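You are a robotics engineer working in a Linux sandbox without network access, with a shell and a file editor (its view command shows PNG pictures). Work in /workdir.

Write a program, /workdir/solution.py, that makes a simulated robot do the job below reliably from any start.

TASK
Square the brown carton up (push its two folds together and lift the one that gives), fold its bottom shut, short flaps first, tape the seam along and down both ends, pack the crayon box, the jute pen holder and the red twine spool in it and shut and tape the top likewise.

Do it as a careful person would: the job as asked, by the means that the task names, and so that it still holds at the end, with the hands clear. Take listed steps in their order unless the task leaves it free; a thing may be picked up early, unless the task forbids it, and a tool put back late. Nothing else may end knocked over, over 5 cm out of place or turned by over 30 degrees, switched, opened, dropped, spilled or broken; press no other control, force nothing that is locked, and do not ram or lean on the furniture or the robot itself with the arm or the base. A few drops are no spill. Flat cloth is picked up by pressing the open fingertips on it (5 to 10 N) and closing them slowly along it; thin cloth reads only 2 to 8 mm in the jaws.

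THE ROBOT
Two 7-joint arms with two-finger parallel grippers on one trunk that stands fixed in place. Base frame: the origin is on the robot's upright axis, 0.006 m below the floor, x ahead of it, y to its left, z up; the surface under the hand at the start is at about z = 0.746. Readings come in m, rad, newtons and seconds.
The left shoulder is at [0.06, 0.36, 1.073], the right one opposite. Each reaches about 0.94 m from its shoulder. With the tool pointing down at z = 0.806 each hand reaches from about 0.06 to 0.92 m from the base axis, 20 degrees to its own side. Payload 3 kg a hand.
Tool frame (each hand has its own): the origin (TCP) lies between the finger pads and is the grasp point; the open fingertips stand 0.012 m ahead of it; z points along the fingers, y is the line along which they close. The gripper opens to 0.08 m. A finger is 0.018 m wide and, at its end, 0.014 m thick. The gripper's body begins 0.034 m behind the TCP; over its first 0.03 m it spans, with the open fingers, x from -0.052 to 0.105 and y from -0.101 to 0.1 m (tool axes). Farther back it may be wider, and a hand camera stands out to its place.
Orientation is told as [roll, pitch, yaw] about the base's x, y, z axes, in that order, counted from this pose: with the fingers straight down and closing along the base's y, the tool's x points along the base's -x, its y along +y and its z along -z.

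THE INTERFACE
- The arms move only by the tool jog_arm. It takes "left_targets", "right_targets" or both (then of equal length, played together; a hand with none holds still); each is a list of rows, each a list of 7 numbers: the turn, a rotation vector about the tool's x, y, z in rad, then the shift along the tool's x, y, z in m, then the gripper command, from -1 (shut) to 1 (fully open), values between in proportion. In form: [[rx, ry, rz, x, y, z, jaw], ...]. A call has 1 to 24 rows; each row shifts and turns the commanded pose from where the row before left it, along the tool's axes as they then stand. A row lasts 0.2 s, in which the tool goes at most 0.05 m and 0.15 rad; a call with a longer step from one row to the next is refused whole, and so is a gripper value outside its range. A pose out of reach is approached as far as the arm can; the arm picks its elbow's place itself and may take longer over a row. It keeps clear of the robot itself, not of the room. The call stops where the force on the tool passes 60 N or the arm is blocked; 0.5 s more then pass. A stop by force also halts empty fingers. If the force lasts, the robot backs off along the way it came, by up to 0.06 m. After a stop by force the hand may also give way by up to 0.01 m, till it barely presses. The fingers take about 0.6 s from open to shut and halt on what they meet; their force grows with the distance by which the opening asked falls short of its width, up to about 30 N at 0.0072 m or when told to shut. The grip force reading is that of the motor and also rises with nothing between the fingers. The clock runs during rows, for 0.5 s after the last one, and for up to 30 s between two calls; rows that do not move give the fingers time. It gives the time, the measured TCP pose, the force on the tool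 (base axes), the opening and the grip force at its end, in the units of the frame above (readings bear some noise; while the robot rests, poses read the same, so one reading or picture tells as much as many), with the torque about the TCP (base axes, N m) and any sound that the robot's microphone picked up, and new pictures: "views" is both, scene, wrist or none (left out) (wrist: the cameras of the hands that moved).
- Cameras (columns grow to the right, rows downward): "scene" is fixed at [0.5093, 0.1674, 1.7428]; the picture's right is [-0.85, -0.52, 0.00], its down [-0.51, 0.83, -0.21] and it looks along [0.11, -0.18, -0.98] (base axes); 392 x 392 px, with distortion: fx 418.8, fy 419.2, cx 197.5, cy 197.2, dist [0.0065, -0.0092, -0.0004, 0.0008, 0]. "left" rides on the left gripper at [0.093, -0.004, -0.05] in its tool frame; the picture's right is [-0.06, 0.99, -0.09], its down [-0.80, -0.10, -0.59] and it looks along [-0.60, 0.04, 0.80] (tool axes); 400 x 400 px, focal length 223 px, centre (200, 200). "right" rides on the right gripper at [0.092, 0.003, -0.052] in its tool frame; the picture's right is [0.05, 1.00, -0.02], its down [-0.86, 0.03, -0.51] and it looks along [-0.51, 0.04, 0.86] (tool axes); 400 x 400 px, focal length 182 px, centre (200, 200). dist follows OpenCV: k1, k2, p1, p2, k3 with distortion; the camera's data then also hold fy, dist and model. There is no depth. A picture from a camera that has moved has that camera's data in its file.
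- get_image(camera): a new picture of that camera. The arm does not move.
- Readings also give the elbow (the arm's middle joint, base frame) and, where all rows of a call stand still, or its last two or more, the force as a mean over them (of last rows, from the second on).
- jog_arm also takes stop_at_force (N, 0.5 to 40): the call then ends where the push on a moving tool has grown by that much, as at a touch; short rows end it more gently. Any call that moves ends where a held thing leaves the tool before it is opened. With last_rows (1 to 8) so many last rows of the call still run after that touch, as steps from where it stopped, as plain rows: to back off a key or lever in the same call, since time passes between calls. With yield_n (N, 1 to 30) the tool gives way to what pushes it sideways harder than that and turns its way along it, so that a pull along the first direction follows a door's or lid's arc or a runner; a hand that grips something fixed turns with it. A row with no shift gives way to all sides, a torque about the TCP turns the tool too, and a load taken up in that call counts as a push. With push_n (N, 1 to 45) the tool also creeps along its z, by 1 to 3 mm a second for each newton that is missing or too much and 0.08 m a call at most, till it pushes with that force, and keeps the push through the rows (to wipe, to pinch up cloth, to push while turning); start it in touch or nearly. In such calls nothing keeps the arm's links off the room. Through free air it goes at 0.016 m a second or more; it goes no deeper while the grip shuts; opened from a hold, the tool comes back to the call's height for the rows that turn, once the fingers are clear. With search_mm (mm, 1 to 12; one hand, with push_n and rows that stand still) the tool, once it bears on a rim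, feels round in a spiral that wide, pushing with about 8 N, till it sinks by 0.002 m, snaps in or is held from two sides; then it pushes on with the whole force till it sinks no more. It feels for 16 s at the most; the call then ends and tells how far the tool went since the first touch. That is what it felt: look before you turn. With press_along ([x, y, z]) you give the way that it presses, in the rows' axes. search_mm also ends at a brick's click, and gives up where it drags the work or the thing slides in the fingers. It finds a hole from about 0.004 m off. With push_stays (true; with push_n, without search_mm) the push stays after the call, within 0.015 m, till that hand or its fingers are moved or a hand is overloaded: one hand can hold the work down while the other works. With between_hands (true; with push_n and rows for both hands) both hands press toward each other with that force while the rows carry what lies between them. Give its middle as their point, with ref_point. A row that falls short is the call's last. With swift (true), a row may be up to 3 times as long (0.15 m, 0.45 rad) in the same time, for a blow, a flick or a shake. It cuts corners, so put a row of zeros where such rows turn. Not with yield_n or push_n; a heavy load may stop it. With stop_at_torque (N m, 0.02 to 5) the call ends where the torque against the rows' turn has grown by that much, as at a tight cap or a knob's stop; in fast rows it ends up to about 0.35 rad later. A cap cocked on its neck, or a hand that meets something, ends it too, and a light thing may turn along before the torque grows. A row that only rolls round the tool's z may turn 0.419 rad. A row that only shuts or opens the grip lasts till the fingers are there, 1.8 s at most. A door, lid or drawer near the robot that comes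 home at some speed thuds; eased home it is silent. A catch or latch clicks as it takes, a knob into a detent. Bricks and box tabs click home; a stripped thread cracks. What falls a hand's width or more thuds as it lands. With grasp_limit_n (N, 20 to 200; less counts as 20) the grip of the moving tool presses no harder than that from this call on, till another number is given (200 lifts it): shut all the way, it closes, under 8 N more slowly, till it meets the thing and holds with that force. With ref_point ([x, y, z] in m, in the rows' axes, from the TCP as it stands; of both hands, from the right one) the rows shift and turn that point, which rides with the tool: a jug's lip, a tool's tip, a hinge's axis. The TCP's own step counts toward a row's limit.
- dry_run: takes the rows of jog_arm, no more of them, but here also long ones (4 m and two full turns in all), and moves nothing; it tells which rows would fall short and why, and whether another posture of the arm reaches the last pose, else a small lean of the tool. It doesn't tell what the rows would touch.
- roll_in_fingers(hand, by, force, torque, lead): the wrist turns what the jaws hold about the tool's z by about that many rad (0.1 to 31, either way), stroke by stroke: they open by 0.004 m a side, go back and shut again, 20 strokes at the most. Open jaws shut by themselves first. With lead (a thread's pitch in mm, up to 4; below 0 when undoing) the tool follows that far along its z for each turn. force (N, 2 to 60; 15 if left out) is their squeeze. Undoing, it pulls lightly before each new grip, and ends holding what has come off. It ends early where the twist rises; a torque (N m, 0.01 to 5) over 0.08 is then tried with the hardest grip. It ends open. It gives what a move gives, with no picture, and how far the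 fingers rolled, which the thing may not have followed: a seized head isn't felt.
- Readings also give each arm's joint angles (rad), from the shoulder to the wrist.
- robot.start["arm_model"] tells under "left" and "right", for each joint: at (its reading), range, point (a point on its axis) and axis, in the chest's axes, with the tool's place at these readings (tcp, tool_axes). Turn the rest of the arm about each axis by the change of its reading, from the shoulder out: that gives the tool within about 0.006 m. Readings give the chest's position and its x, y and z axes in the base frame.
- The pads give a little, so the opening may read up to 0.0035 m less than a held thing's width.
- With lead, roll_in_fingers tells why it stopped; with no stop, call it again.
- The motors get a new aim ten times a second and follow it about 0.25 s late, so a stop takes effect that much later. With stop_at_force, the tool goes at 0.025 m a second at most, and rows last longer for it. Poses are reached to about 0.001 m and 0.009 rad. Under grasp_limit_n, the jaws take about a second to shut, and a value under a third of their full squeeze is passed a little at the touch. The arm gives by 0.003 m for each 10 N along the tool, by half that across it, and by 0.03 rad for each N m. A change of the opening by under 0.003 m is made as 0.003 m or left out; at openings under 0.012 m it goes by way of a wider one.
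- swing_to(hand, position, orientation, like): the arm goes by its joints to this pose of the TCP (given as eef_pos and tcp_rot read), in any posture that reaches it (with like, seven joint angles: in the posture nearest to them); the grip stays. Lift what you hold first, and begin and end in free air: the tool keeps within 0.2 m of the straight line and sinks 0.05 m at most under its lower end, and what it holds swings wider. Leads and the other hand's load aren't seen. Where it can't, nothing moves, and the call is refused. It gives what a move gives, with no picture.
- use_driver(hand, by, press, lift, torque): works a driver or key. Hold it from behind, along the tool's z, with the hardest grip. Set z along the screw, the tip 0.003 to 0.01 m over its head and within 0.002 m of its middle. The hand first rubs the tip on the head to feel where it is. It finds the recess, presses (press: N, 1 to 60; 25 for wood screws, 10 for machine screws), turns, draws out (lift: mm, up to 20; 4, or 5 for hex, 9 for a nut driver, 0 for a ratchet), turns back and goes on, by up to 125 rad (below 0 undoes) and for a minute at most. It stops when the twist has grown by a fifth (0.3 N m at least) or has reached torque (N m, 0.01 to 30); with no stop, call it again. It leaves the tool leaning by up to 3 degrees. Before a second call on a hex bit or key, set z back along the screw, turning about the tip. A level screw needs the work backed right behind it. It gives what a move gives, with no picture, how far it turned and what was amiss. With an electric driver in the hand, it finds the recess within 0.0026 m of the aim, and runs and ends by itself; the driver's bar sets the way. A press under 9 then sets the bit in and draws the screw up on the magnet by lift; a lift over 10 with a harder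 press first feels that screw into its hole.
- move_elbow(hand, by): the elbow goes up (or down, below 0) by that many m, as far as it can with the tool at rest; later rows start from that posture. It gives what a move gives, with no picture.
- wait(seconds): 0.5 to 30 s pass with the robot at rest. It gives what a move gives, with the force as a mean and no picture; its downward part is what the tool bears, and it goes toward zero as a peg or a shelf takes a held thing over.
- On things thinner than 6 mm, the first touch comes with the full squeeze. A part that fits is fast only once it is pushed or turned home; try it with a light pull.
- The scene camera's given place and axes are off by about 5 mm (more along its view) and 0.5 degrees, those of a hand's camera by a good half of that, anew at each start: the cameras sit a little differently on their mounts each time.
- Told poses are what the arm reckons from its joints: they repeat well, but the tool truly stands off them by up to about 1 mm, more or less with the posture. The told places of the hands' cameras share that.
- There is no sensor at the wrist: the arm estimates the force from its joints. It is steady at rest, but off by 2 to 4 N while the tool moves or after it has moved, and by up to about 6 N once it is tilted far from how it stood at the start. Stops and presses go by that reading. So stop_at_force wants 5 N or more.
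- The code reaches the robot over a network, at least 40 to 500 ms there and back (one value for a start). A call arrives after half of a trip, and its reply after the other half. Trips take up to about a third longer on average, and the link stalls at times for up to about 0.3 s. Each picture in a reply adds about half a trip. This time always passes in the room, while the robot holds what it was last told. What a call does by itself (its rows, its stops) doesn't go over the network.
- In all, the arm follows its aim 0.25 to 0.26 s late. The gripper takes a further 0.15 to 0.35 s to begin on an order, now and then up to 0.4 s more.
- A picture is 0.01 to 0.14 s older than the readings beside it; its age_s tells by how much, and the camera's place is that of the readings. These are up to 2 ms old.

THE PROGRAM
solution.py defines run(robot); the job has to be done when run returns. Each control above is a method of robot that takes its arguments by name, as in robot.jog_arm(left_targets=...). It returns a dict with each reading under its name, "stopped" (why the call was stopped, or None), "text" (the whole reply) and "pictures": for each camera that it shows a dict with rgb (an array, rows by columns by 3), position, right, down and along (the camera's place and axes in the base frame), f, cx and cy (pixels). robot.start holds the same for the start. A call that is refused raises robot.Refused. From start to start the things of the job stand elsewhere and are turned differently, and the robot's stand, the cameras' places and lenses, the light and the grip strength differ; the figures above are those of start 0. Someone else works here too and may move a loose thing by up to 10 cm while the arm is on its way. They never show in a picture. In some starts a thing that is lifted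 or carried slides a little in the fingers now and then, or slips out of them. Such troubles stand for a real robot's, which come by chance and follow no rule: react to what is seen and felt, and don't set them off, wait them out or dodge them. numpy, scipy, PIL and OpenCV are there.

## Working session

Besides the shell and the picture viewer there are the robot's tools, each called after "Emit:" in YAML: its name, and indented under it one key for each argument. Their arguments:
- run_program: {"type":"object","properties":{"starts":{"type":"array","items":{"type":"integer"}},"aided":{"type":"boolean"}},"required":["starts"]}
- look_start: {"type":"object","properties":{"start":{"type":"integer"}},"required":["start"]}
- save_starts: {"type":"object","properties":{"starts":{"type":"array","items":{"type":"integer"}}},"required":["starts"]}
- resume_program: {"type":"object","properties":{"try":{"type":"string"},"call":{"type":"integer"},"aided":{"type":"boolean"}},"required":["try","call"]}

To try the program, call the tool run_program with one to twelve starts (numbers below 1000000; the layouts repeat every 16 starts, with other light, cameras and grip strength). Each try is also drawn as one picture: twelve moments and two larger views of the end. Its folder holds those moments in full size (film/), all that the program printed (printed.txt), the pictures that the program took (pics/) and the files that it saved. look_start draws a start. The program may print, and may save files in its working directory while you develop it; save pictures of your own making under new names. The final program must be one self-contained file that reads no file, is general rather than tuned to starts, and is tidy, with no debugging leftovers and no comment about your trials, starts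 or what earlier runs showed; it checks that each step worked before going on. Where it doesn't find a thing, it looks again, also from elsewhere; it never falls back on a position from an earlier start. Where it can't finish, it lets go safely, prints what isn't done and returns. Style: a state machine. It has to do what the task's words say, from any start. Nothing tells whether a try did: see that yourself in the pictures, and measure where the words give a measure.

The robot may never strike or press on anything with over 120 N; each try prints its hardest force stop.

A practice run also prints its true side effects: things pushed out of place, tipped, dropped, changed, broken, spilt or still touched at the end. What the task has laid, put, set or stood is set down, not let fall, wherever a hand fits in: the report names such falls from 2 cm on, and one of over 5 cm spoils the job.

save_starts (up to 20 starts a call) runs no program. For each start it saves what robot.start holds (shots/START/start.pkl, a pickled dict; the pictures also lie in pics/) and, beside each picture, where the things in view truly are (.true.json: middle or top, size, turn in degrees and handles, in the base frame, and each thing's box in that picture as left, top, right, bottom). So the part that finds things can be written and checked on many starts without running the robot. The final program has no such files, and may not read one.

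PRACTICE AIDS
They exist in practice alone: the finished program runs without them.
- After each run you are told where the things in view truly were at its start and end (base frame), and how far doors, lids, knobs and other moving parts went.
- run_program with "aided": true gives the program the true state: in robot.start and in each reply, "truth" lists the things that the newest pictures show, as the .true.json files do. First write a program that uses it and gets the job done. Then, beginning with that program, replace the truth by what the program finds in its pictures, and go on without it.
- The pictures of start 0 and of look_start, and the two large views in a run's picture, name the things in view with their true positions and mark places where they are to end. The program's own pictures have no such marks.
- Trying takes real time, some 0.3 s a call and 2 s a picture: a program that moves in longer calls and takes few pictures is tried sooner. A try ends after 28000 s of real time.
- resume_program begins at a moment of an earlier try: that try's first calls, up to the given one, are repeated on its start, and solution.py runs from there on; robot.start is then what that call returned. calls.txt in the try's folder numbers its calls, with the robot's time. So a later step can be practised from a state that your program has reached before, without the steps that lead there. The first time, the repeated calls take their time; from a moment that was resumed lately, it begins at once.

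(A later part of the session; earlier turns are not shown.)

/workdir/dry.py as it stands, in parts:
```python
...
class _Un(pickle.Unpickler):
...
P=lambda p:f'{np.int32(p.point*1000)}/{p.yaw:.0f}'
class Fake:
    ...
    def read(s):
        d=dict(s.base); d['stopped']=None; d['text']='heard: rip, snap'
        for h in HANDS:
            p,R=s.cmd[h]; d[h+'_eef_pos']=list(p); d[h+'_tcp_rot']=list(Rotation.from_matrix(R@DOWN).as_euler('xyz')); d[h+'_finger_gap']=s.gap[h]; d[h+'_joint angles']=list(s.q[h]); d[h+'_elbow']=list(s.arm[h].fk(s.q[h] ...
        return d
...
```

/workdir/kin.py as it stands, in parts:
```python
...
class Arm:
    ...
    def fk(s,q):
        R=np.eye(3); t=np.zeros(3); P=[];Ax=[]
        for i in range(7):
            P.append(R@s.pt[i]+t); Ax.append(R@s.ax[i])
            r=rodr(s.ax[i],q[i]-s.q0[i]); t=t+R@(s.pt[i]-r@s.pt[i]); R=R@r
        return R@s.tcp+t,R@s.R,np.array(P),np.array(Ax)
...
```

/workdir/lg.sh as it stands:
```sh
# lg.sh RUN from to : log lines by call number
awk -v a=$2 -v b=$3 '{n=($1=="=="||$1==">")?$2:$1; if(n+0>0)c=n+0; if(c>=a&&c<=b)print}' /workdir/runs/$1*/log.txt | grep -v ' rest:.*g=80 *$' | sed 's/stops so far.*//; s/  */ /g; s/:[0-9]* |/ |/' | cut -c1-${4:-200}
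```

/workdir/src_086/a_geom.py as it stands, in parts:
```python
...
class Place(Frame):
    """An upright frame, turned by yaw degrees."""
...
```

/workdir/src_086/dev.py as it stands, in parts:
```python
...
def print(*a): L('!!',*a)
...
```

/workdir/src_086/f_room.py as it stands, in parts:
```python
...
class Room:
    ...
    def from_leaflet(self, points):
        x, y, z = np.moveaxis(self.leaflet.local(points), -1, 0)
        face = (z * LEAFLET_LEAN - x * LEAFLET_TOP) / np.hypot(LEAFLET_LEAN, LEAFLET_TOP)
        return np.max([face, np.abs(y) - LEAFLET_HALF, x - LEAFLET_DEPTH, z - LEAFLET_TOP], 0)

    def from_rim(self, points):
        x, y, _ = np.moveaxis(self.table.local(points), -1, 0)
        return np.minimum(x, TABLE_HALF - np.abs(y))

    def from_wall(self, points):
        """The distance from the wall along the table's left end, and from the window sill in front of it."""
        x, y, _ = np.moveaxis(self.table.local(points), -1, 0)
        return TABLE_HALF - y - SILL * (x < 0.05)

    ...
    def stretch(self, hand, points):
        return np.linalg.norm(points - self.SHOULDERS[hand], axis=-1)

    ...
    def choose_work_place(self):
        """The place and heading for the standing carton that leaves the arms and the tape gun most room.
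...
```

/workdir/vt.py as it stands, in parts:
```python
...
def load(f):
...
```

View /workdir/v/a.png

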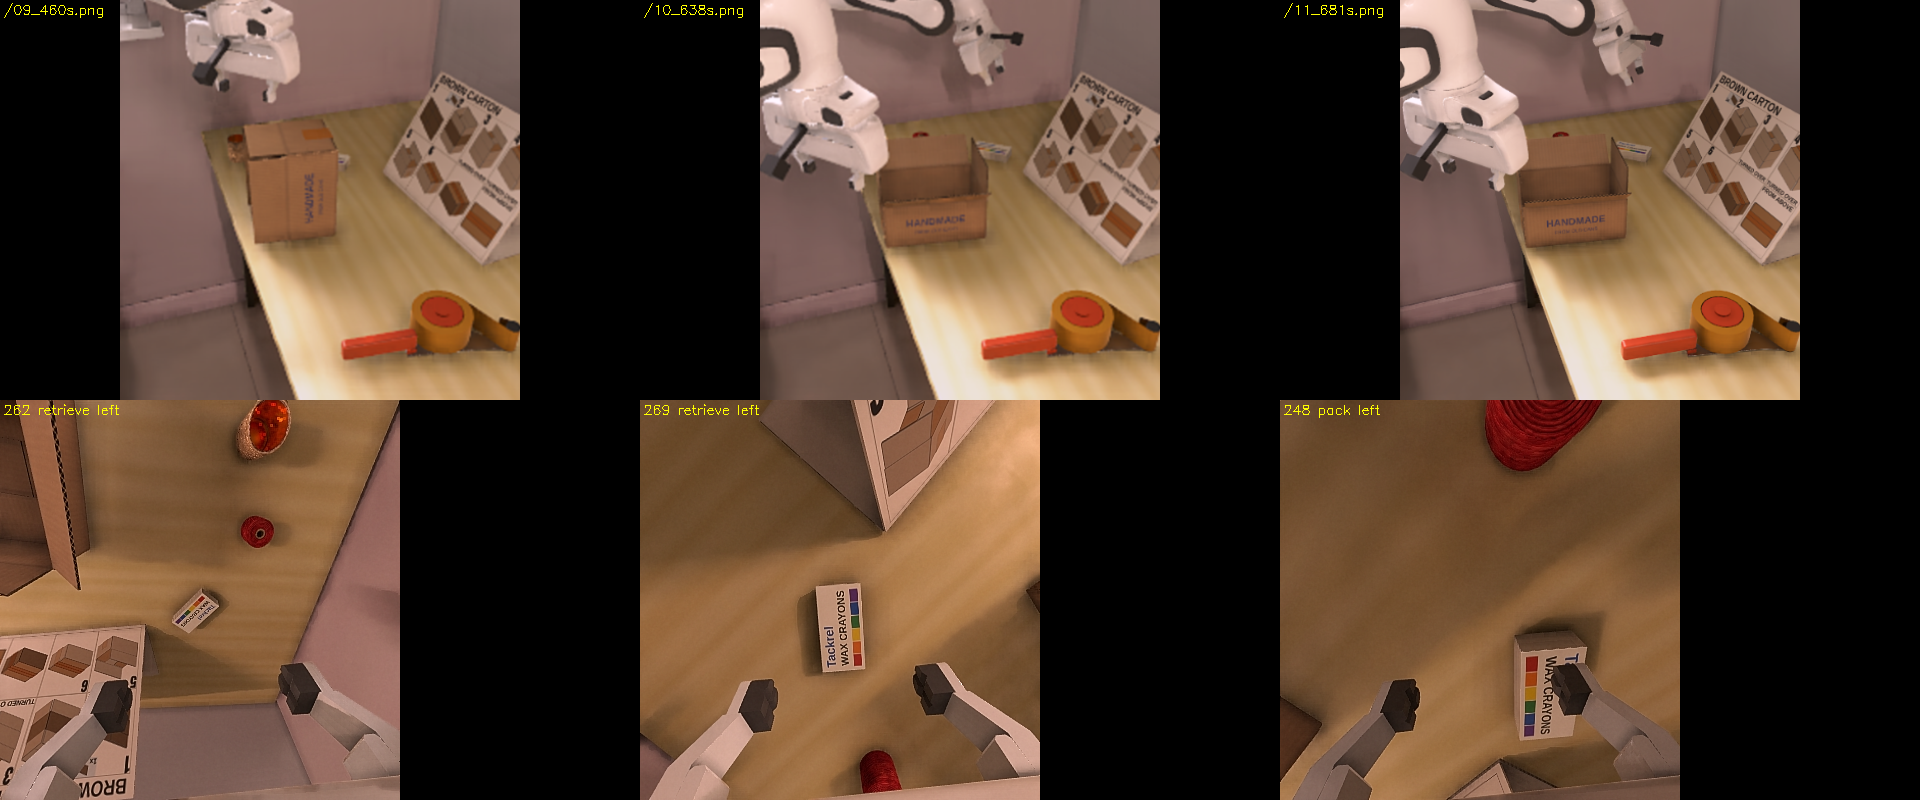

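```bash
cd /workdir && cat dry.py; grep -n "SILL\|WRIST" src/*.py | head; grep "^2[56][0-9] " runs/087_start61/joints.txt | cut -c1-90; bash lg.sh 087_start61 275 340 200 | grep -v "make_way\|look_down\|find\|let_go"
```

```text
"""dry.py RUN [v]: kinematic dry run of the real program from RUN's feel_table state; prints per-state worst IK error / clearances"""
import warnings;warnings.simplefilter('ignore')
import sys,glob,pickle,io,os,numpy as np
from kin import Arm
exec(''.join(open(f).read() for f in sorted(glob.glob('src/?_*.py'))))
np.set_printoptions(precision=2,suppress=True,linewidth=170)
class _Un(pickle.Unpickler):
    def persistent_load(s,k): return globals()[k]
P=lambda p:f'{np.int32(p.point*1000)}/{p.yaw:.0f}'
class Fake:
    class Refused(Exception): pass
    def __init__(s):
        st=pickle.load(open('shots/0/start.pkl','rb')); s.arm={h:Arm(st,h) for h in HANDS}; s.base=st
        s.q={h:np.array(st[h+'_joint angles']) for h in HANDS}; s.cmd={h:s.arm[h].fk(s.q[h])[:2] for h in HANDS}; s.gap=dict.fromkeys(HANDS,.08); s.start=s.read(); s.worst={}; s.job=None
    def read(s):
        d=dict(s.base); d['stopped']=None; d['text']='heard: rip, snap'
        for h in HANDS:
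            p,R=s.cmd[h]; d[h+'_eef_pos']=list(p); d[h+'_tcp_rot']=list(Rotation.from_matrix(R@DOWN).as_euler('xyz')); d[h+'_finger_gap']=s.gap[h]; d[h+'_joint angles']=list(s.q[h]); d[h+'_elbow']=list(s.arm[h].fk(s.q[h])[2][3])
        return d
    def balls(s,h):
        p,R,J,A=s.arm[h].fk(s.q[h]); c,r=hand_balls(Frame(p,R,s.gap[h])); w=J[5]; e=J[3]
        L=[e+(w-e)*k for k in np.linspace(0,1,6)]+[p-R[:,2]*.27]
        return np.vstack([c,L]),np.r_[r,[.07,.065,.06,.06,.06,.06,.05]]
    def note(s,k,v):
        f=sys._getframe(1)
        while not isinstance(f.f_locals.get('self'),Job) or f.f_code.co_name in('through','roll','<lambda>','<genexpr>'): f=f.f_back
        if v<s.worst.get(k,(9,))[0]: s.worst[k]=(v,f'{f.f_code.co_name}:{f.f_lineno-f.f_code.co_firstlineno}')
    def check(s):
        B={h:s.balls(h) for h in HANDS}; m=s.job.room
        s.note('arms',(np.linalg.norm(B['left'][0][:,None]-B['right'][0],axis=2)-B['left'][1][:,None]-B['right'][1]).min())
        for h,(c,r) in B.items():
            s.note(h[0]+'leaf',(m.from_leaflet(c)-r).min()-.01); s.note(h[0]+'wall',(TABLE_HALF-m.table.local(c)[:,1]-r).min())
            _,_,J,Ax=s.arm[h].fk(s.q[h]); S=np.array([(0.075,0,.055),(0.095,-.05,.022),(.085,-.11,.022),(.052,-.18,.05)]); c5=m.table.local(J[5]-S[:,:1]*Ax[5]-S[:,1:2]*Ax[4])
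            s.note(h[0]+'sill',(.54+.04*(c5[:,2]>1.13)-c5[:,1]-S[:,2]).min())
            s.note(h[0]+'body',(np.linalg.norm(c[:-4,:2],axis=1)-r[:-4]).min()-.07)
            q=s.q[h]; a=s.arm[h]; mm=np.minimum(q-a.lo,a.hi-q); s.note(f'{h[0]}q{mm.argmin()+1}',(mm.min()-.05)/10)
    def jog_arm(s,left_targets=None,right_targets=None,**k):
        for i in range(len(left_targets or right_targets)):
            for h,rows in(('left',left_targets),('right',right_targets)):
                if not rows: continue
                r=rows[i]; p,R=s.cmd[h]; s.cmd[h]=(p+R@r[3:6],R@Rotation.from_rotvec(r[:3]).as_matrix()); s.gap[h]=(r[6]+1)*.04
                s.q[h],e=s.arm[h].ik(*s.cmd[h],s.q[h],null=0.02); s.note(h[0]+'IK',.002-e)
            s.check()
        d=s.read()
        if k.get('stop_at_force')==6: d['stopped']='as much as was asked'; d[h+'_eef_pos'][2]=d['left_eef_pos'][2]*0+d[h+'_eef_pos'][2]
        return d
    def dry_run(s,**k):
        (h,rows),=k.items(); h=h[:-8]; q=s.q[h]; p,R=s.cmd[h]
        for r in rows:
            p,R=p+R@r[3:6],R@Rotation.from_rotvec(r[:3]).as_matrix(); q,e=s.arm[h].follow(q,p,R,.02)
            if e>.004: return {'text':'fall short'}
        return {'text':''}
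    def swing_to(s,hand,position,orientation,like):
        R=Rotation.from_euler('xyz',orientation).as_matrix()@DOWN; a=s.arm[hand]; q=s.q[hand]; nom=a.nom; a.nom=np.array(like)
        q,e=a.follow(q,np.array(position),R)
        for _ in range(12): q,e=a.ik(np.array(position),R,q,null=.3)
        a.nom=nom
        if e>.003: raise s.Refused
        s.q[hand]=q; s.cmd[hand]=(np.array(position),R); return s.read()
    def move_elbow(s,hand,by):
        a=s.arm[hand]; q=s.q[hand]; nom=a.nom
        for _ in range(8):
            c=[]
            for d in(-1,1):
                a.nom=q+np.array([d,0,-d,0,0,0,0]); c.append(a.ik(*s.cmd[hand],q,null=.04)[0])
            q=max(c,key=lambda q:a.fk(q)[2][3][2])
        a.nom=nom; s.q[hand]=q; return s.read()
def see_flat(j): j.rest(j.flat_lookout() if hasattr(j,'flat_lookout') else Place(j.room.flat.point,j.room.flat.yaw/2),0.3); return 0
def mock():
    Job.see_thing=lambda *a:True; Job.lost_hold=lambda j:False
    globals()['search']=lambda v,sh,pl,*a,**k:[(1,pl)]
    Carton.fitted=lambda c,v:(1,c); Carton.tape_contrast=lambda c,v:np.ones(15)
    Hands.view=lambda *a:type("V",(),{"red_share":lambda s:1})()
    def grip(h,hand,gap,**o):
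        h.one(hand,h.aim[hand].shifted(0,gap)); return sys._getframe(1).f_locals.get('thing',Gun).width if 'thing' in sys._getframe(1).f_locals else .003
    Hands.grip=grip
    def pr(j,end,z,pitch): j.roll((end*.132,z,pitch),(end*.118,z,pitch)); return end*.118
    Job.press_roller=pr; Room.set_height=lambda *a:None
def go(run,work=None,verbose=True):
    f=sorted(x for x in glob.glob('runs/*/s0[01]*_feel_table.pkl') if int(x.split('start')[1].split('/')[0])%16==int(run) and x[5:8]>='049')
    R=Fake(); j=Job(R)
    if f: j.room=_Un(open(f[-1],'rb')).load()[1]['room']
    else:
        for k,(p,y) in pickle.load(open('rooms.pkl','rb'))[int(run)].items():
            if k in('flat','table','leaflet'): setattr(j.room,k,Place(p,y))
            else: getattr(j.room,k).place=Place(p,y)
    R.job=j; m=j.room; m.backed=1; j.stand_back()
    print('\n#',run,end='')
    if 0: print(run,'table',P(m.table),'flat',P(m.flat),'leaf',P(m.leaflet),*[P(t.place) for t in m.loose])
    if work: m.choose_work_place=lambda:setattr(m,'work',Place((*work[:2],m.table.point[2]),work[2]))
    st=j.feel_table; tot=0
    for _ in range(30):
        R.worst={}; n=st.__name__; was=[t.place for t in(m.gun,m.holder,m.spool,m.box)]
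        try: st=st()
        except Setback as e: print('  !!',n,e); break
        bad=[f'{k}={v*1000:.0f}@{w}' for k,(v,w) in R.worst.items() if v<0]; tot+=sum(min(v,0) for v,w in R.worst.values())
        if n=='feel_table': bad.append('work '+P(m.work))
        if n=='make_room': bad+=[t.name.split()[1]+P(t.place) for t,w in zip((m.gun,m.holder,m.spool,m.box),was) if t.place is not w]
        if bad and verbose: print('  ',n,*bad,end=';')
        if st is None: break
    return j
mock()
_m=max
def max(*a,**k):
    r=_m(*a,**k)
    if getattr(k.get("key"),"__name__","")=="merit": print(" lift",r,end="")
    return r
if __name__=='__main__':
    for r in sys.argv[1].split(','): go(r,*map(eval,sys.argv[2:]))
src/a_geom.py:14:OPEN, TIP, WRIST = 0.08, 0.012, 0.21
src/c_shapes.py:1:TABLE_HALF, SILL = 0.615, 0.035
src/f_room.py:202:        return TABLE_HALF - y - SILL * (x < 0.05)
src/f_room.py:266:        stretch = self.stretch(hand, spots + WRIST * Z)
src/f_room.py:325:            wrists = spots + turn(Z, yaw) @ grip.at(z=-WRIST)
src/g_job.py:190:        wrist, (centres, radii) = pose.at(z=-WRIST), hand_balls(pose)
src/g_job.py:204:            if self.room.stretch(thing.hand, pose.at(z=-WRIST)) < 0.8 and self.hands.reaches(thing.hand, pose.shifted(0.2 * Z), pose):
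250 [0.229, 0.813, -0.019, 1.035, -0.08, 1.443, -0.565] [0.339, 0.2968, 1.23] [0.25, -0.87
251 [0.229, 0.813, -0.019, 1.033, -0.08, 1.445, -0.565] [0.339, 0.2968, 1.23] [0.25, -0.87
252 [0.229, 0.813, -0.019, 1.033, -0.08, 1.445, -0.565] [0.339, 0.2968, 1.23] [0.25, -0.87
253 [0.269, -0.194, 0.112, 2.269, 0.093, 1.002, -0.799] [0.077, 0.3459, 1.3991] [0.309, -0
254 [0.269, -0.197, 0.112, 2.272, 0.093, 1.0, -0.799] [0.0751, 0.346, 1.399] [0.309, -0.38
255 [0.269, -0.197, 0.112, 2.272, 0.093, 1.002, -0.799] [0.076, 0.346, 1.3991] [0.311, -0.
258 [0.269, -0.197, 0.112, 2.272, 0.093, 1.002, -0.799] [0.076, 0.346, 1.3991] [0.251, -0.
259 [0.162, 0.431, 0.042, 1.515, -0.016, 1.197, -1.37] [0.2639, 0.3229, 1.3259] [0.25, -0.
261 [0.36, 0.435, -0.197, 1.522, 0.089, 1.19, 0.148] [0.2591, 0.3029, 1.3263] [0.25, -0.87
263 [0.36, 0.435, -0.197, 1.524, 0.089, 1.19, 0.147] [0.2591, 0.3029, 1.3263] [0.25, -0.87
264 [0.36, 0.435, -0.197, 1.524, 0.089, 1.19, 0.147] [0.2591, 0.3029, 1.3263] [0.25, -0.87
266 [0.253, 0.431, -0.07, 1.518, 0.033, 1.192, -0.695] [0.261, 0.314, 1.326] [0.25, -0.874
267 [-0.328, 1.044, 0.819, 1.061, -0.506, 0.906, -3.639] [0.3651, 0.3998, 1.1831] [0.251, 
268 [-0.314, 1.154, 0.768, 1.091, -0.541, 0.77, -3.648] [0.375, 0.402, 1.1471] [0.251, -0.
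 > 279 fitted 0.45 along 601,-17,744/-14.9 (0, 0, -48, -48) skew -2 moved 0,0 err -1,0
== 279 retrieve t=580 BB=90 FB=90 LB=90 RB=90 BT=-49 FT=-48 LW=88
 > 284 hunt CrayonBox 881,218,744/-46.9
 288 unwind | l 729,226,1054 F=-1,-1,0 g=80 
 289 approach | l 882,217,984 F=-2,-1,0 g=74 
 290 approach | l 881,212,900 e=0,-6,6 r=0 F=-2,0,0 g=74 the left forearm leant on something, up to 44 N
!! retrieve: the left forearm leant on something, up to 44 N
 291 retrace | l 881,201,906 e=0,-17,-78 r=1 F=-1,0,-2 g=74 row 2 (left hand): the arm was blocked (forearm on something the left forearm leant on something, up to 61 N
== 293 recover t=608 BB=90 FB=90 LB=90 RB=90 BT=-49 FT=-48 LW=88
 > 298 fitted 0.46 along 601,-17,744/-14.9 (0, 0, -48, -48) skew -2 moved 0,0 err 0,0
== 298 retrieve t=616 BB=90 FB=90 LB=90 RB=90 BT=-49 FT=-48 LW=88
 > 303 hunt CrayonBox 881,218,744/-46.9
 307 unwind | l 729,226,1054 F=-1,0,-1 g=80 
 308 approach | l 881,217,985 F=0,0,-2 g=74 
 309 approach | l 880,217,910 e=-1,-1,17 r=0 F=-1,-1,-2 g=74 row 4 (left hand): the arm was blocked (forearm on something the left forearm leant on something, up to 22 N
!! retrieve: stopped in row 4 (left hand): the arm was blocked (forearm on something outside); the commanded pose is now the measured one
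 310 retrace | l 882,220,983 F=-1,0,-2 g=74 
== 312 recover t=644 BB=90 FB=90 LB=90 RB=90 BT=-49 FT=-48 LW=88
 > 317 fitted 0.44 along 602,-17,744/-15.6 (0, 0, -48, -48) skew -3 moved 1,0 err 0,0
== 317 retrieve t=652 BB=90 FB=90 LB=90 RB=90 BT=-49 FT=-48 LW=88
 > 322 hunt CrayonBox 881,218,744/-46.9
 326 unwind | l 728,226,1054 F=-1,0,-1 g=80 
 327 approach | l 882,217,984 F=-2,0,-1 g=74 
 328 approach | l 881,217,912 e=0,-1,18 r=0 F=-2,-1,-2 g=74 row 4 (left hand): the arm was blocked (forearm on something the left forearm leant on something, up to 23 N
!! retrieve: stopped in row 4 (left hand): the arm was blocked (forearm on something outside); the commanded pose is now the measured one
 329 retrace | l 881,220,982 F=-2,-2,-2 g=74 the left forearm leant on something, up to 7 N
!! Not done: packing the crayon box, packing the twine spool, packing the pen holder, shutting and taping the top
== end 331 BB=90 FB=90 LB=90 RB=90 BT=-49 FT=-48 LW=88
```

```bash
cd /workdir && grep -n "== \|!!\|choose_work" runs/087_start104/log.txt | cut -c1-170; bash lg.sh 087_start104 160 225 230
```

```text
1:== 0 survey t=0 LW=2 wall:392,-556,742/0 box:751,-341,742/-10 spool:693,-146,753/11 holder:569,-279,765/153
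8:== 9 feel_table t=12 LW=2 carton:493,-445,733/-132
13:  > 13 choose_work_place work 555,-260,731/2.0 flat 442,-498,731/-41.8 table 333,-356,731/-38.4 leaflet 645,-642,731/-38.4
14:== 13 make_room t=31 LW=2
32:== 27 make_room t=57 LW=2
50:== 41 make_room t=83 LW=2
68:== 55 make_room t=108 LW=2
86:== 70 make_room t=138 LW=2
87:== 70 slide t=138 LW=2
94:== 79 slide t=158 LW=2
97:== 84 make_room t=165 LW=2 carton:438,-380,733/-89
98:== 84 slide t=165 LW=2
104:== 92 slide t=178 LW=2
107:== 97 square t=182 LW=2
115:== 105 stand_up t=208 LW=74
127:== 125 fold_short t=246 LW=86
140:== 140 turn_along t=270 LB=98 RB=99 LW=87
149:== 151 fold_long t=290 LB=92 RB=93 LW=87
156:== 160 tape t=309 BB=45 FB=45 LB=89 RB=90 BT=1 LW=87 carton:551,-183,860/-177/t90
203:!! the right upper arm leant on something, up to 11 N
205:!! tape: the right upper arm leant on something, up to 21 N
247:== 253 recover t=515 BB=90 FB=90 LB=90 RB=90 LW=87
250:== 258 fold_long t=522 BB=90 FB=90 LB=90 RB=90 LW=87
257:== 267 tape t=542 BB=90 FB=90 LB=90 RB=90 LW=87
278:!! tape: stopped in row 6 (right hand): the held thing left the tool; the commanded pose is now the measured one
281:== 285 recover t=567 BB=90 FB=90 LB=90 RB=90 LW=87
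284:== 290 retrieve t=573 BB=90 FB=90 LB=90 RB=90 LW=87
295:== 297 recover t=588 BB=90 FB=90 LB=90 RB=90 LW=87
298:== 302 fold_long t=596 BB=90 FB=90 LB=90 RB=90 LW=87
305:== 311 tape t=615 BB=90 FB=90 LB=90 RB=90 LW=87
321:!! tape: the right hand fell short
331:== 333 recover t=657 BB=90 FB=90 LB=90 RB=90 LW=87
334:== 338 fold_long t=664 BB=90 FB=90 LB=90 RB=90 LW=87
341:== 347 tape t=684 BB=90 FB=90 LB=90 RB=90 LW=87
357:!! tape: the right hand fell short
367:== 369 recover t=725 BB=90 FB=90 LB=90 RB=90 LW=87
370:== 374 fold_long t=732 BB=90 FB=90 LB=90 RB=90 LW=87
377:== 383 tape t=752 BB=90 FB=90 LB=90 RB=90 LW=87
393:!! tape: the right hand fell short
403:!! Not done: shutting and taping the bottom, packing the crayon box, packing the twine spool, packing the pen holder, shutting and taping the top
404:== end 405 BB=90 FB=90 LB=90 RB=90 LW=87
 > 160 fitted 0.49 along 551,-259,731/4.2 (90, 90, 45, 48) skew 2 moved -2,1 err -1,1
== 160 tape t=309 BB=45 FB=45 LB=89 RB=90 BT=1 LW=87 carton:551,-183,860/-177/t90
 161 tape | l 407,6,1130 F=-2,-1,0 g=80 
 163 approach | r 245,-785,980 F=1,1,0 g=60 
 164 approach | r 245,-786,890 F=0,0,3 g=60 
 > 165 find tape gun 0.67 240,-780,731/-49.1
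 > 165 find tape gun 0.67 240,-780,731/-49.1
 > 165 polish 240,-780,731/-49.4 []
 166 approach | r 246,-786,809 F=0,1,0 g=60 
 > 167 find tape gun 0.64 239,-780,731/-49.4
 > 167 find tape gun 0.64 239,-780,731/-49.4
 > 167 polish 240,-780,731/-49.2 []
 168 take | r 245,-786,760 F=0,1,2 g=60 
 169 take | r 245,-786,760 F=0,1,2 g=22 T=0.01 
 > 170 red_share 0.201
 171 tape | r 245,-785,809 F=0,2,-3 g=22 T=0.35 gun:281,-799,809/-49
 173 tape | r 742,-245,1166 F=3,0,-4 g=22 T=0.41 gun:756,-230,1134/108/t109
 > 174 red_share 0.521
 175 straighten_gun | l 573,-75,1069 F=-3,1,-1 g=20 T=-0.19 | r 587,-256,1170 F=2,0,-4 g=22 T=0.22 gun:603,-241,1139/94/t109
 176 straighten_gun | l 584,-214,1069 F=-2,1,-2 g=20 T=-0.14 gun:604,-255,1136/-84/t89
 177 straighten_gun | l 573,-75,1069 F=-3,0,-1 g=20 T=-0.07 | r 741,-245,1167 F=2,2,-5 g=22 T=0.31 gun:756,-243,1132/-160/t89
 179 hold_seam | l 481,-265,987 F=-1,1,0 g=80 
 180 hold_seam | l 482,-266,927 e=1,-2,11 r=1 F=-2,0,16 g=78 BB=89 FB=90 LB=90
 181 lay_strip | r 790,-241,1018 F=2,0,-6 g=22 T=0.20 BB=90 gun:793,-239,980/-173/t89
 182 push_at | r 815,-239,992 F=0,1,-4 g=22 T=0.19 gun:808,-238,954/-174/t89
 183 push_at | r 811,-239,992 F=3,1,-5 g=22 T=0.08 gun:804,-238,954/-174/t89
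 184 push_at | r 809,-240,991 F=2,0,-4 g=22 T=0.10 
 185 push_at | r 807,-240,992 F=3,1,-5 g=22 T=-0.02 
 186 push_at | r 806,-240,991 F=6,1,-5 g=22 T=-0.35 gun:800,-239,954/-174/t89
 187 push_at | r 805,-240,993 F=8,0,-4 g=22 T=-0.50 rip 
 188 lay_leg | r 805,-240,1031 F=5,1,-6 g=22 T=-0.12 gun:799,-239,993/-173/t89
 190 push_at | r 832,-238,970 F=3,1,-5 g=22 T=0.20 gun:820,-238,933/-174/t89
 191 push_at | r 828,-238,970 F=2,0,-4 g=22 T=0.10 gun:816,-238,934/-174/t89
 192 push_at | r 826,-239,970 F=4,2,-5 g=22 T=0.15 
 193 push_at | r 824,-239,970 F=3,1,-4 g=22 T=0.12 gun:812,-238,933/-174/t89
 194 push_at | r 823,-239,970 F=5,2,-5 g=22 T=-0.23 
 195 push_at | r 822,-239,970 F=7,1,-4 g=22 T=-0.21 
 196 push_at | r 822,-239,970 F=8,1,-4 g=22 T=-0.29 
 197 push_at | r 820,-239,971 F=7,0,-5 g=22 T=-0.42 
 198 lay_leg | r 820,-240,1008 F=6,0,-5 g=22 T=-0.19 rip gun:809,-239,971/-173/t89
 dry right hand would fall short: row 1 (row 1: the arm would meet the other arm; short by 0.032 m and 0.07 rad; no clear posture reaches the last pose from here; it does with
 201 lay_strip | r 732,-245,1086 e=0,0,4 r=1 F=3,2,6 g=22 T=0.87 rip gun:738,-243,1048/-171/t89
 202 lay_strip | r 632,-252,1101 e=1,1,4 r=0 F=6,1,9 g=22 T=0.60 rip, rip gun:648,-249,1066/-151/t89
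 203 leave_seam | l 463,-27,1036 F=-1,0,-2 g=80 gun:648,-249,1066/-155/t89
 205 lay_strip | r 328,-276,1052 F=3,0,-1 g=22 T=0.07 rip, rip, rip, riprip gun:363,-272,1049/4/t90
 206 hold_seam | l 590,-249,993 F=-2,-1,-2 g=60 
 207 hold_seam | l 591,-249,930 e=1,0,8 r=0 F=-4,1,9 g=60 
 208 lay_strip | r 289,-279,1049 F=14,2,-7 g=22 T=0.84 gun:324,-274,1048/5/t90 the right upper arm leant on something, up to 11 N
!! the right upper arm leant on something, up to 11 N
 209 tape | r 265,-280,1069 F=4,0,-4 g=25 T=0.60 gun:301,-275,1062/5/t91 the right upper arm leant on something, up to 21 N
!! tape: the right upper arm leant on something, up to 21 N
 210 retrace | r 288,-279,1049 F=4,1,-3 g=25 T=0.49 gun:324,-274,1042/6/t90
 211 retrace | r 326,-276,1052 F=-2,1,-6 g=25 T=1.03 rip gun:362,-271,1042/6/t91
 212 retrace | l 591,-250,993 F=-2,1,-3 g=60 wall:560,-335,860/0
 213 retrace | l 463,-26,1035 F=-1,-1,-1 g=80 
 214 retrace | r 445,-267,1098 F=2,0,-4 g=23 T=0.49 carton:568,-182,860/-174/t90 wall:577,-335,860/0 gun:469,-263,1069/9/t91
 216 retrace | r 631,-252,1101 e=0,1,4 r=0 F=0,0,-1 g=22 T=0.40 carton:691,-164,860/-165/t90 wall:725,-314,860/0 gun:648,-248,1067/102/t91 spool:830,-153,753/-2
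 217 retrace | l 481,-265,917 F=-2,0,-1 g=80 
 218 retrace | r 731,-245,1087 e=-1,1,4 r=0 F=1,0,0 g=22 T=0.72 carton:720,-162,860/-164/t90 wall:756,-311,860/0 gun:738,-242,1050/-180/t91 spool:859,-147,753/-1
 219 retrace | r 769,-242,1084 e=-1,1,4 r=1 F=3,0,-4 g=22 T=0.39 gun:772,-239,1047/-178/t91
 221 retrace | r 820,-236,1035 e=1,3,26 r=1 F=6,2,36 g=23 T=0.76 rip, rip gun:808,-235,1001/-175/t90
 222 retrace | r 822,-236,1000 e=3,3,31 r=1 F=16,3,46 g=27 carton:696,-161,860/-165/t90 wall:731,-310,860/0 gun:802,-235,985/-176/t90
 223 retrace | r 823,-236,1000 e=3,3,30 r=2 F=11,2,44 g=27 
 224 retrace | r 824,-236,999 e=3,3,30 r=2 F=9,2,43 g=28 
 225 retrace | r 824,-236,999 e=2,3,29 r=2 F=10,2,44 g=28 
```

```bash
cd /workdir && cat > ua.py <<'E'
import sys,re,glob,pickle,numpy as np
from kin import Arm
np.set_printoptions(precision=3,suppress=True,linewidth=170)
a=Arm(pickle.load(open('shots/0/start.pkl','rb')),'right')
def seg(p,u,v):
    t=np.clip((p-u)@(v-u)/((v-u)@(v-u)),0,1); return np.linalg.norm(p-u-t*(v-u)),t
def rep(q,g):
    p,R,J,A=a.fk(q); h=p+R[:,0]*(.111+g); c=p+R@(.1,0,-.06)
    S=np.array([.06,-.36,1.073]); B=np.array([A[1],A[2],np.cross(A[1],A[2])])
    return p,B@(h-S),B@(c-S)
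if __name__=='__main__':
  for d in sorted(glob.glob('runs/0[78]*')):
    if int(d.split('start')[1])%16!=8: continue
    try: L=open(d+'/joints.txt').read().splitlines()
    except: continue
    log=open(d+'/log.txt').read().splitlines(); hit={int(l.split()[0]) for l in log if 'upper arm' in l and l.split()[0].isdigit()}
    best=None
    for l in L:
        n=int(l.split()[0]); q=np.array(eval(re.findall(r'\[.*?\]',l)[2])); p,h,c=rep(q,.008 if d>='runs/086' else 0)
        if n in hit and n==min(hit): print(d,n,'HIT',q,p,h,c)
        if best is None or np.linalg.norm(h)<np.linalg.norm(best[3]): best=(n,q,p,h,c)
    if not hit: print(d,*best)
E
python3 ua.py; grep -n "GUN_GRIP\|GUN_ROLLER *[,=]" src/*.py src_079/*.py | head -5; grep choose_work runs/08*start{72,88}/log.txt
```

```text
runs/070_start24 6 [-0.468 -1.288 -0.241  2.901 -0.188  1.454 -0.52 ] [ 0.219 -0.505  1.099] [-0.107 -0.099  0.047] [-0.104 -0.087  0.107]
runs/071_start24 147 HIT [-0.11   0.904 -0.105  1.203  1.513  1.836  1.401] [ 0.779 -0.263  1.035] [0.182 0.626 0.409] [0.123 0.625 0.422]
runs/071_start40 132 HIT [-0.15   1.026 -0.014  1.058  1.468  1.778  1.623] [ 0.8   -0.256  1.006] [0.227 0.677 0.38 ] [0.167 0.678 0.392]
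runs/073_start24 199 HIT [-0.934 -0.387  0.251  2.894  0.93   2.051 -0.59 ] [ 0.277 -0.309  1.053] [0.125 0.022 0.049] [ 0.101 -0.005  0.099]
runs/073_start40 177 HIT [-0.908 -0.379  0.237  2.894  0.923  2.049 -0.586] [ 0.275 -0.306  1.052] [0.123 0.021 0.051] [ 0.099 -0.005  0.1  ]
runs/073_start8 166 HIT [-0.939 -0.361  0.258  2.871  0.885  2.061 -0.599] [ 0.272 -0.313  1.052] [0.118 0.022 0.052] [ 0.096 -0.004  0.104]
runs/077_start24 7 [-0.848 -1.255  0.035  2.904  0.105  1.435 -0.843] [ 0.219 -0.505  1.101] [-0.059 -0.128  0.06 ] [-0.055 -0.113  0.119]
runs/077_start40 5 [-0.37  -1.278 -0.269  2.896 -0.223  1.438 -0.459] [ 0.231 -0.499  1.099] [-0.11  -0.098  0.047] [-0.108 -0.086  0.107]
runs/077_start8 5 [-0.466 -1.257 -0.182  2.901 -0.129  1.422 -0.541] [ 0.234 -0.494  1.099] [-0.094 -0.107  0.053] [-0.091 -0.093  0.112]
runs/078_start8 108 [-0.881 -1.599  0.691  3.033  0.775  1.634 -0.983] [ 0.274 -0.376  1.032] [ 0.059 -0.093 -0.054] [ 0.063 -0.098  0.006]
runs/079_start24 176 [-0.719 -0.37   0.145  2.967  1.025  1.922 -0.62 ] [ 0.28  -0.277  1.031] [ 0.14  -0.002  0.045] [ 0.104 -0.025  0.088]
runs/079_start8 195 [-0.733 -0.321  0.155  2.925  1.005  1.92  -0.635] [ 0.288 -0.286  1.03 ] [ 0.139 -0.005  0.054] [ 0.104 -0.026  0.099]
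runs/082_start56 182 [-0.707 -0.393  0.157  2.99   1.087  1.901 -0.606] [ 0.286 -0.27   1.031] [ 0.152 -0.004  0.043] [ 0.113 -0.027  0.084]
runs/085_start72 5 [-0.438 -1.216 -0.206  2.887 -0.15   1.395 -0.529] [ 0.241 -0.5    1.099] [-0.1   -0.111  0.059] [-0.097 -0.095  0.118]
runs/085_start88 182 [-0.737 -0.368  0.169  2.96   1.045  1.918 -0.614] [ 0.286 -0.278  1.032] [ 0.145 -0.002  0.046] [ 0.109 -0.025  0.09 ]
runs/087_start104 208 HIT [-0.812 -0.398  0.251  2.925  1.045  1.993 -0.581] [ 0.289 -0.279  1.049] [0.142 0.02  0.046] [ 0.117 -0.011  0.094]
src/c_shapes.py:19:GUN_GRIP, GUN_HUB, GUN_ROLLER = 0.008, vec(0.077, 0.026, 0.054), vec(0.184, -0.036, 0.054)
src/c_shapes.py:25:GUN = np.vstack([circle(GUN_HUB, 0.037, 18), circle(GUN_HUB, 0.053, 12), circle(GUN_ROLLER, 0.01, 4),
src/f_room.py:41:        return [Frame((GUN_GRIP, 0, 0.029), tool_axes(-Z, -X), 0.06)]
src/g_job.py:1:ROLLER, LEG, FAR_PITCH, NEAR_PITCH = vec(GUN_GRIP - GUN_ROLLER[0], GUN_ROLLER[1], 0), 0.044, -36, 66
src_079/c_shapes.py:19:GUN_HUB, GUN_ROLLER = vec(0.077, 0.026, 0.054), vec(0.184, -0.036, 0.054)
runs/085_start72/log.txt:  > 13 choose_work_place work 560,-265,731/2.0 flat 441,-501,731/-41.8 table 325,-370,731/-38.2 leaflet 648,-646,731/-37.6
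runs/085_start88/log.txt:  > 13 choose_work_place work 560,-265,732/2.0 flat 443,-498,732/-41.8 table 331,-361,732/-38.3 leaflet 647,-648,732/-38.1
```

```bash
cd /workdir && cat > wp.py <<'E'
import sys,dry
from dry import *
for n in sys.argv[1].split(','):
    f=sorted(x for x in glob.glob('runs/*/s0[01]*_feel_table.pkl') if int(x.split('start')[1].split('/')[0])%16==int(n) and x[5:8]>='049')
    self=_Un(open(f[-1],'rb')).load()[1]['room']; self.backed=1; self.choose_work_place()
    for w in [self.work]+[Place((*eval(a)[:2],self.work.point[2]),eval(a)[2]) for a in sys.argv[2:]]:
        at=w.at; spots=w.point; heading=w.yaw
        wants = dict(rim=[self.from_rim(spots)-0.125,self.from_rim(at(0, 0.15, 0))- 0.02,self.from_rim(at(0, -0.22, 0))-0.02],
         leaf=[self.from_leaflet(at(*point))- 0.02 for point in [(0.35, -0.034, 0.145), (0.35, -0.11, 0.145), (0.32, -0.29, 0.17),(0.13, 0.15, 0), (0.13, -0.03, 0), (0.13, -0.22, 0), (0.09, -0.45, 0.07)]],
         wall=[self.from_wall(at(0.08, 0.45, 0))],far=[0.765-self.stretch("right", at(0.262, -0.2, 0.32))],near=[self.stretch("right", at(-0.28, -0.18, 0.2))-0.295],
         left=[0.77- self.stretch("left", at(-0.07, 0, 0.45))],j5=[spots[0]-( 0.38 + 0.43 * spots[1] - 0.012 * heading)],handle=[self.stretch("right", at(-0.365, 0, 0.375))-0.165])
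        print(n,P(w),P(self.rolling),' '.join(f"{k} {np.int32(np.array(v)*1000)}" for k,v in wants.items() if min(v)<.03))
E
python3 wp.py 8 "(.58,-.24,0)" "(.58,-.24,-3)" "(.575,-.255,0)"; python3 wp.py 0,1,2,3,4,5,6,7,9,10,11,12,13,14,15; python3 map.py 8; grep -n "LEAFLET" src/c_shapes.py
```

```text
# 8   feel_table rq4=-0@feel_table:5 work [ 554 -260  730]/2; lift 0.085   make_room gun[ 239 -779  730]/-50; lift 0.02   make_room holder[ 255 -639  730]/-38; lift 0.02   make_room spool[ 735 -177  730]/-38; lift 0.15   make_room box[ 479 -912  730]/-10;   stand_up lsill=-19@roll_over:29;   tape rq4=-2@lay_leg:7;   tip_on_end lsill=-19@roll_over:23;   pack rsill=-32@approach:7;   tape rleaf=-27@lay_leg:7;4:LEAFLET_HALF, LEAFLET_LEAN, LEAFLET_DEPTH, LEAFLET_TOP = 0.21, 0.152, 0.193, 0.265
5:LEAFLET = np.vstack([
6:    edges([(0, -LEAFLET_HALF, 0.002), (0, LEAFLET_HALF, 0.002)], 0.02),
7:    edges([(0, LEAFLET_HALF, 0.002), (LEAFLET_LEAN, LEAFLET_HALF, LEAFLET_TOP),
8:           (LEAFLET_LEAN, -LEAFLET_HALF, LEAFLET_TOP), (0, -LEAFLET_HALF, 0.002)], 0.03),Traceback (most recent call last):
  File "/workdir/wp.py", line 5, in <module>
    self=_Un(open(f[-1],'rb')).load()[1]['room']; self.backed=1; self.choose_work_place()
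         ^^^
NameError: name '_Un' is not defined. Did you mean: 'GUN'?
Traceback (most recent call last):
  File "/workdir/wp.py", line 5, in <module>
    self=_Un(open(f[-1],'rb')).load()[1]['room']; self.backed=1; self.choose_work_place()
         ^^^
NameError: name '_Un' is not defined. Did you mean: 'GUN'?
```

View /workdir/v/a.png

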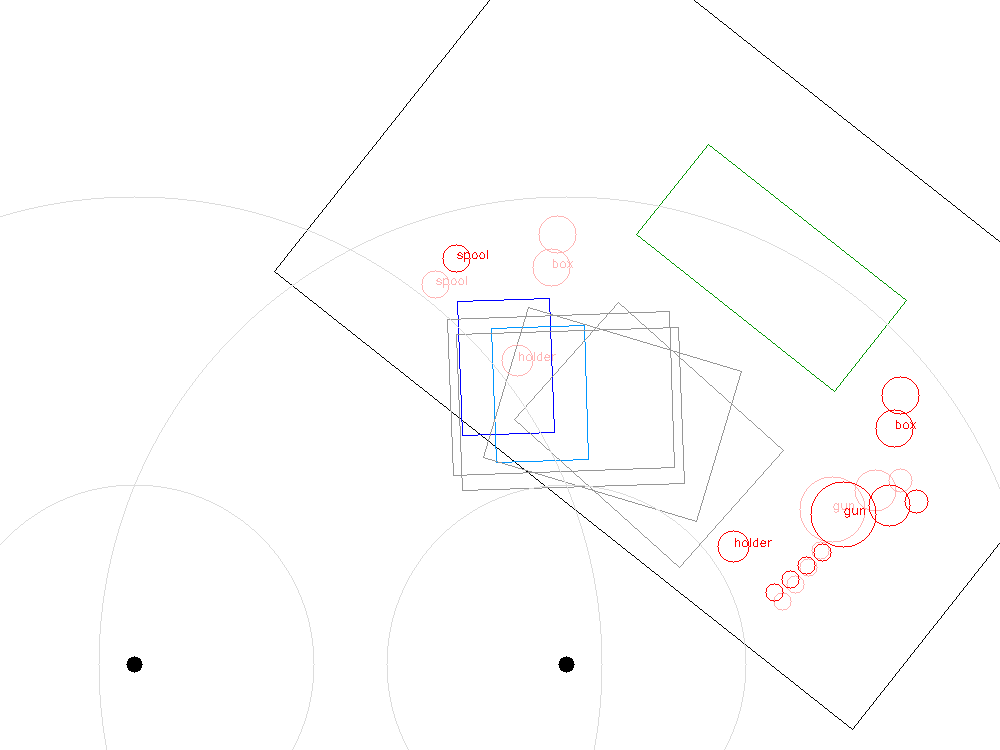

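```bash
cd /workdir && sed -i 's/=_Un(/=dry._Un(/' wp.py && python3 wp.py 8 "(.58,-.24,0)" "(.58,-.24,-3)" "(.575,-.255,0)"; python3 wp.py 0,1,2,3,4,5,6,7,9,10,11,12,13,14,15 2>&1 | cut -c1-200
```

```text
8 [ 554 -260  730]/2 [ 509 -317  730]/2 rim [-10  -2 237] leaf [214 156   0 245 144  37 -30] wall [-27] far [-4] near [-16] left [8] handle [-5]
8 [ 580 -240  730]/0 [ 509 -317  730]/2 rim [ -3   8 238] leaf [235 176  16 243 136  33 -27] wall [-66] far [-21] near [-9] left [12]
8 [ 580 -240  730]/-3 [ 509 -317  730]/2 rim [ -3  14 229] leaf [219 157  -6 242 133  38 -14] wall [-77] far [-12] near [-19] left [15]
8 [ 575 -255  730]/0 [ 509 -317  730]/2 rim [  2  13 243] leaf [220 161   1 228 131  29 -32] wall [-52] far [-18] near [-9] left [3] handle [20]
0 [554   4 746]/-4 [554   4 746]/-4 rim [ 21 129 123] leaf [ 20   0   8 179 130  79 231] far [8] near [20]
1 [549   0 746]/-2 [549   0 746]/-2 rim [  1 105 108] leaf [  0   3  50 109 117 126 207] far [4] near [11]
2 [544   0 738]/-4 [544   0 738]/-4 rim [ 29 131 140] leaf [  3   0  30 130 122 113 172] far [18] near [14]
3 [580   9 734]/-8 [580   9 734]/-8 rim [  1 141  54] far [1]
4 [585 -10 730]/-8 [585 -10 730]/-8 rim [  0 128  68] leaf [ 25  21 142 153 143 133 316] far [0]
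5 [534  -5 742]/-4 [534  -5 742]/-4 rim [  6 113 107] leaf [  0  13  82  82 113 147 256] far [29] near [2]
6 [499  15 730]/-6 [499  15 730]/-6 leaf [  1   0  32 125 119 114 177] near [7]
7 [514 -10 734]/-10 [514 -10 734]/-10 leaf [  0  26 125  49 101 167 313] near [5] j5 [19]
9 [464  30 738]/-6 [464  30 738]/-6 rim [ 16 125 116] leaf [ -1   0  43 113 117 122 197] near [0] j5 [0]
10 [554   9 738]/-14 [554   9 738]/-14 rim [  2 158  31] leaf [  0  34 186  36 100 168 316] j5 [2]
11 [565  -5 738]/-4 [565  -5 738]/-4 rim [  9 134  85] leaf [  5  14 150 100 121 144 277] far [0] near [23]
12 [629   0 738]/-18 [629   0 738]/-18 rim [  1 163  23] far [2]
13 [605 -15 742]/-12 [605 -15 742]/-12 rim [  3 126  82] far [0]
14 [519  19 738]/0 [519  19 738]/0 leaf [ 19   0  26 177 130  82 247] far [20] near [6]
15 [590   0 734]/-10 [590   0 734]/-10 rim [  2 132  71] far [2]
```

```bash
cd /workdir && for d in runs/07[0-9]_* runs/08*; do grep -v '^!!' $d/log.txt | awk -v d=${d#runs/} '/left the tool/{s=$1" "$2; w=1} w&&/fitted/{print d, s, $4,$5,$6,$(NF-3),$(NF-2); w=0}'; done | head -50; echo; grep -h "^!!" runs/08[2-7]*/log.txt | sed 's/row [0-9]*//; s/[0-9]* N//' | cut -c1-110 | sort | uniq -c | sort -rn
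```

```text
070_start20 368 put:980 0.38 along 587,-12,731/-8.1 moved 1,1
070_start21 212 pack:1321 0.48 along 538,0,743/-9.4 moved -1,-1
070_start21 254 pack:1321 0.48 along 538,-2,743/-8.5 moved 0,0
070_start21 291 pack:1321 0.47 along 538,-1,743/-9.1 moved 0,1
070_start25 153 tape:1277 0.46 along 481,70,742/5.9 moved 9,38
071_start24 186 tape:1309 0.45 along 540,-281,732/6.0 moved 0,-1
071_start25 153 tape:1310 0.45 along 467,34,742/-9.1 moved -1,1
071_start40 402 pack:1360 0.47 along 496,-303,732/7.5 moved -2,1
073_start24 427 tape:1315 0.33 along 541,-282,732/5.0 moved 1,-1
073_start40 23 park:1029 0.50 lying 511,-330,732/3.6 moved 0,-17
073_start40 202 retrace:505 0.16 along 676,-255,732/12.1 moved 140,7
073_start41 240 pack:1366 0.54 along 458,40,742/-5.1 moved -1,0
079_start41 143 tape:1481 0.48 along 460,39,742/-3.8 moved 0,0
079_start41 166 set_right:1569 0.47 along 460,39,742/-3.8 moved 0,-1
079_start41 228 tape:1481 0.51 along 460,39,742/-3.5 moved 0,0
082_start48 276 pack:1551 0.53 along 551,11,746/-4.6 moved -1,0
082_start48 313 pack:1551 0.54 along 551,10,746/-5.4 moved 0,-1
085_start49 174 tape:1522 0.45 along 552,-3,748/-1.4 moved 1,0
085_start49 431 tape:1523 0.49 along 553,-2,748/-1.9 moved 0,0
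085_start50 391 tape:1523 0.50 along 543,0,737/-4.5 moved 0,0
085_start60 170 put:1193 0.43 along 632,6,741/-17.1 moved 1,-1
087_start104 283 tape:1530 0.44 along 707,-237,731/15.1 moved 0,0
087_start61 174 put:1193 0.33 along 603,-12,744/-12.9 moved 1,-1
087_start67 234 pack:1585 0.47 along 578,11,737/-12.1 moved 0,0
087_start69 23 park:1212 0.54 lying 534,-20,743/-4.1 moved 1,-14
087_start70 216 pack:1585 0.51 along 497,13,732/-8.6 moved 0,1

     30 !! Done.
     13 !! check_tape: the strip is not whole
      6 !! tape: stopped in  (right hand): the held thing left the tool; the commanded pose is now the measured one
      4 !!ot done: packing the crayon box, packing the twine spool, packing the pen holder, shutting and taping the to
      4 !! the tape does not stick
      4 !! pack: the right forearm leant on something, up to 
      4 !! pack: stopped in  (left hand): the held thing left the tool; the commanded pose is now the measured one
      3 !!ot done: shutting and taping the bottom, packing the crayon box, packing the twine spool, packing the pen ho
      3 !! tape: the right hand fell short
      2 !!ot done: shutting and taping the top
      2 !! retrieve: stopped in  (left hand): the arm was blocked (forearm on something outside); the commanded pose i
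      2 !! fold_short: the short flaps do not stay level
      1 !! the right upper arm leant on something, up to 
      1 !! tape: the right upper arm leant on something, up to 
      1 !! retrieve: the left forearm leant on something, up to 
      1 !! retrieve: stopped in  (left hand): the arm was blocked; the commanded pose is now the measured one
      1 !! pack: the crayon box is out of reach
      1 !! make_room: stopped in  (right hand): the held thing left the tool; the commanded pose is now the measured o
```

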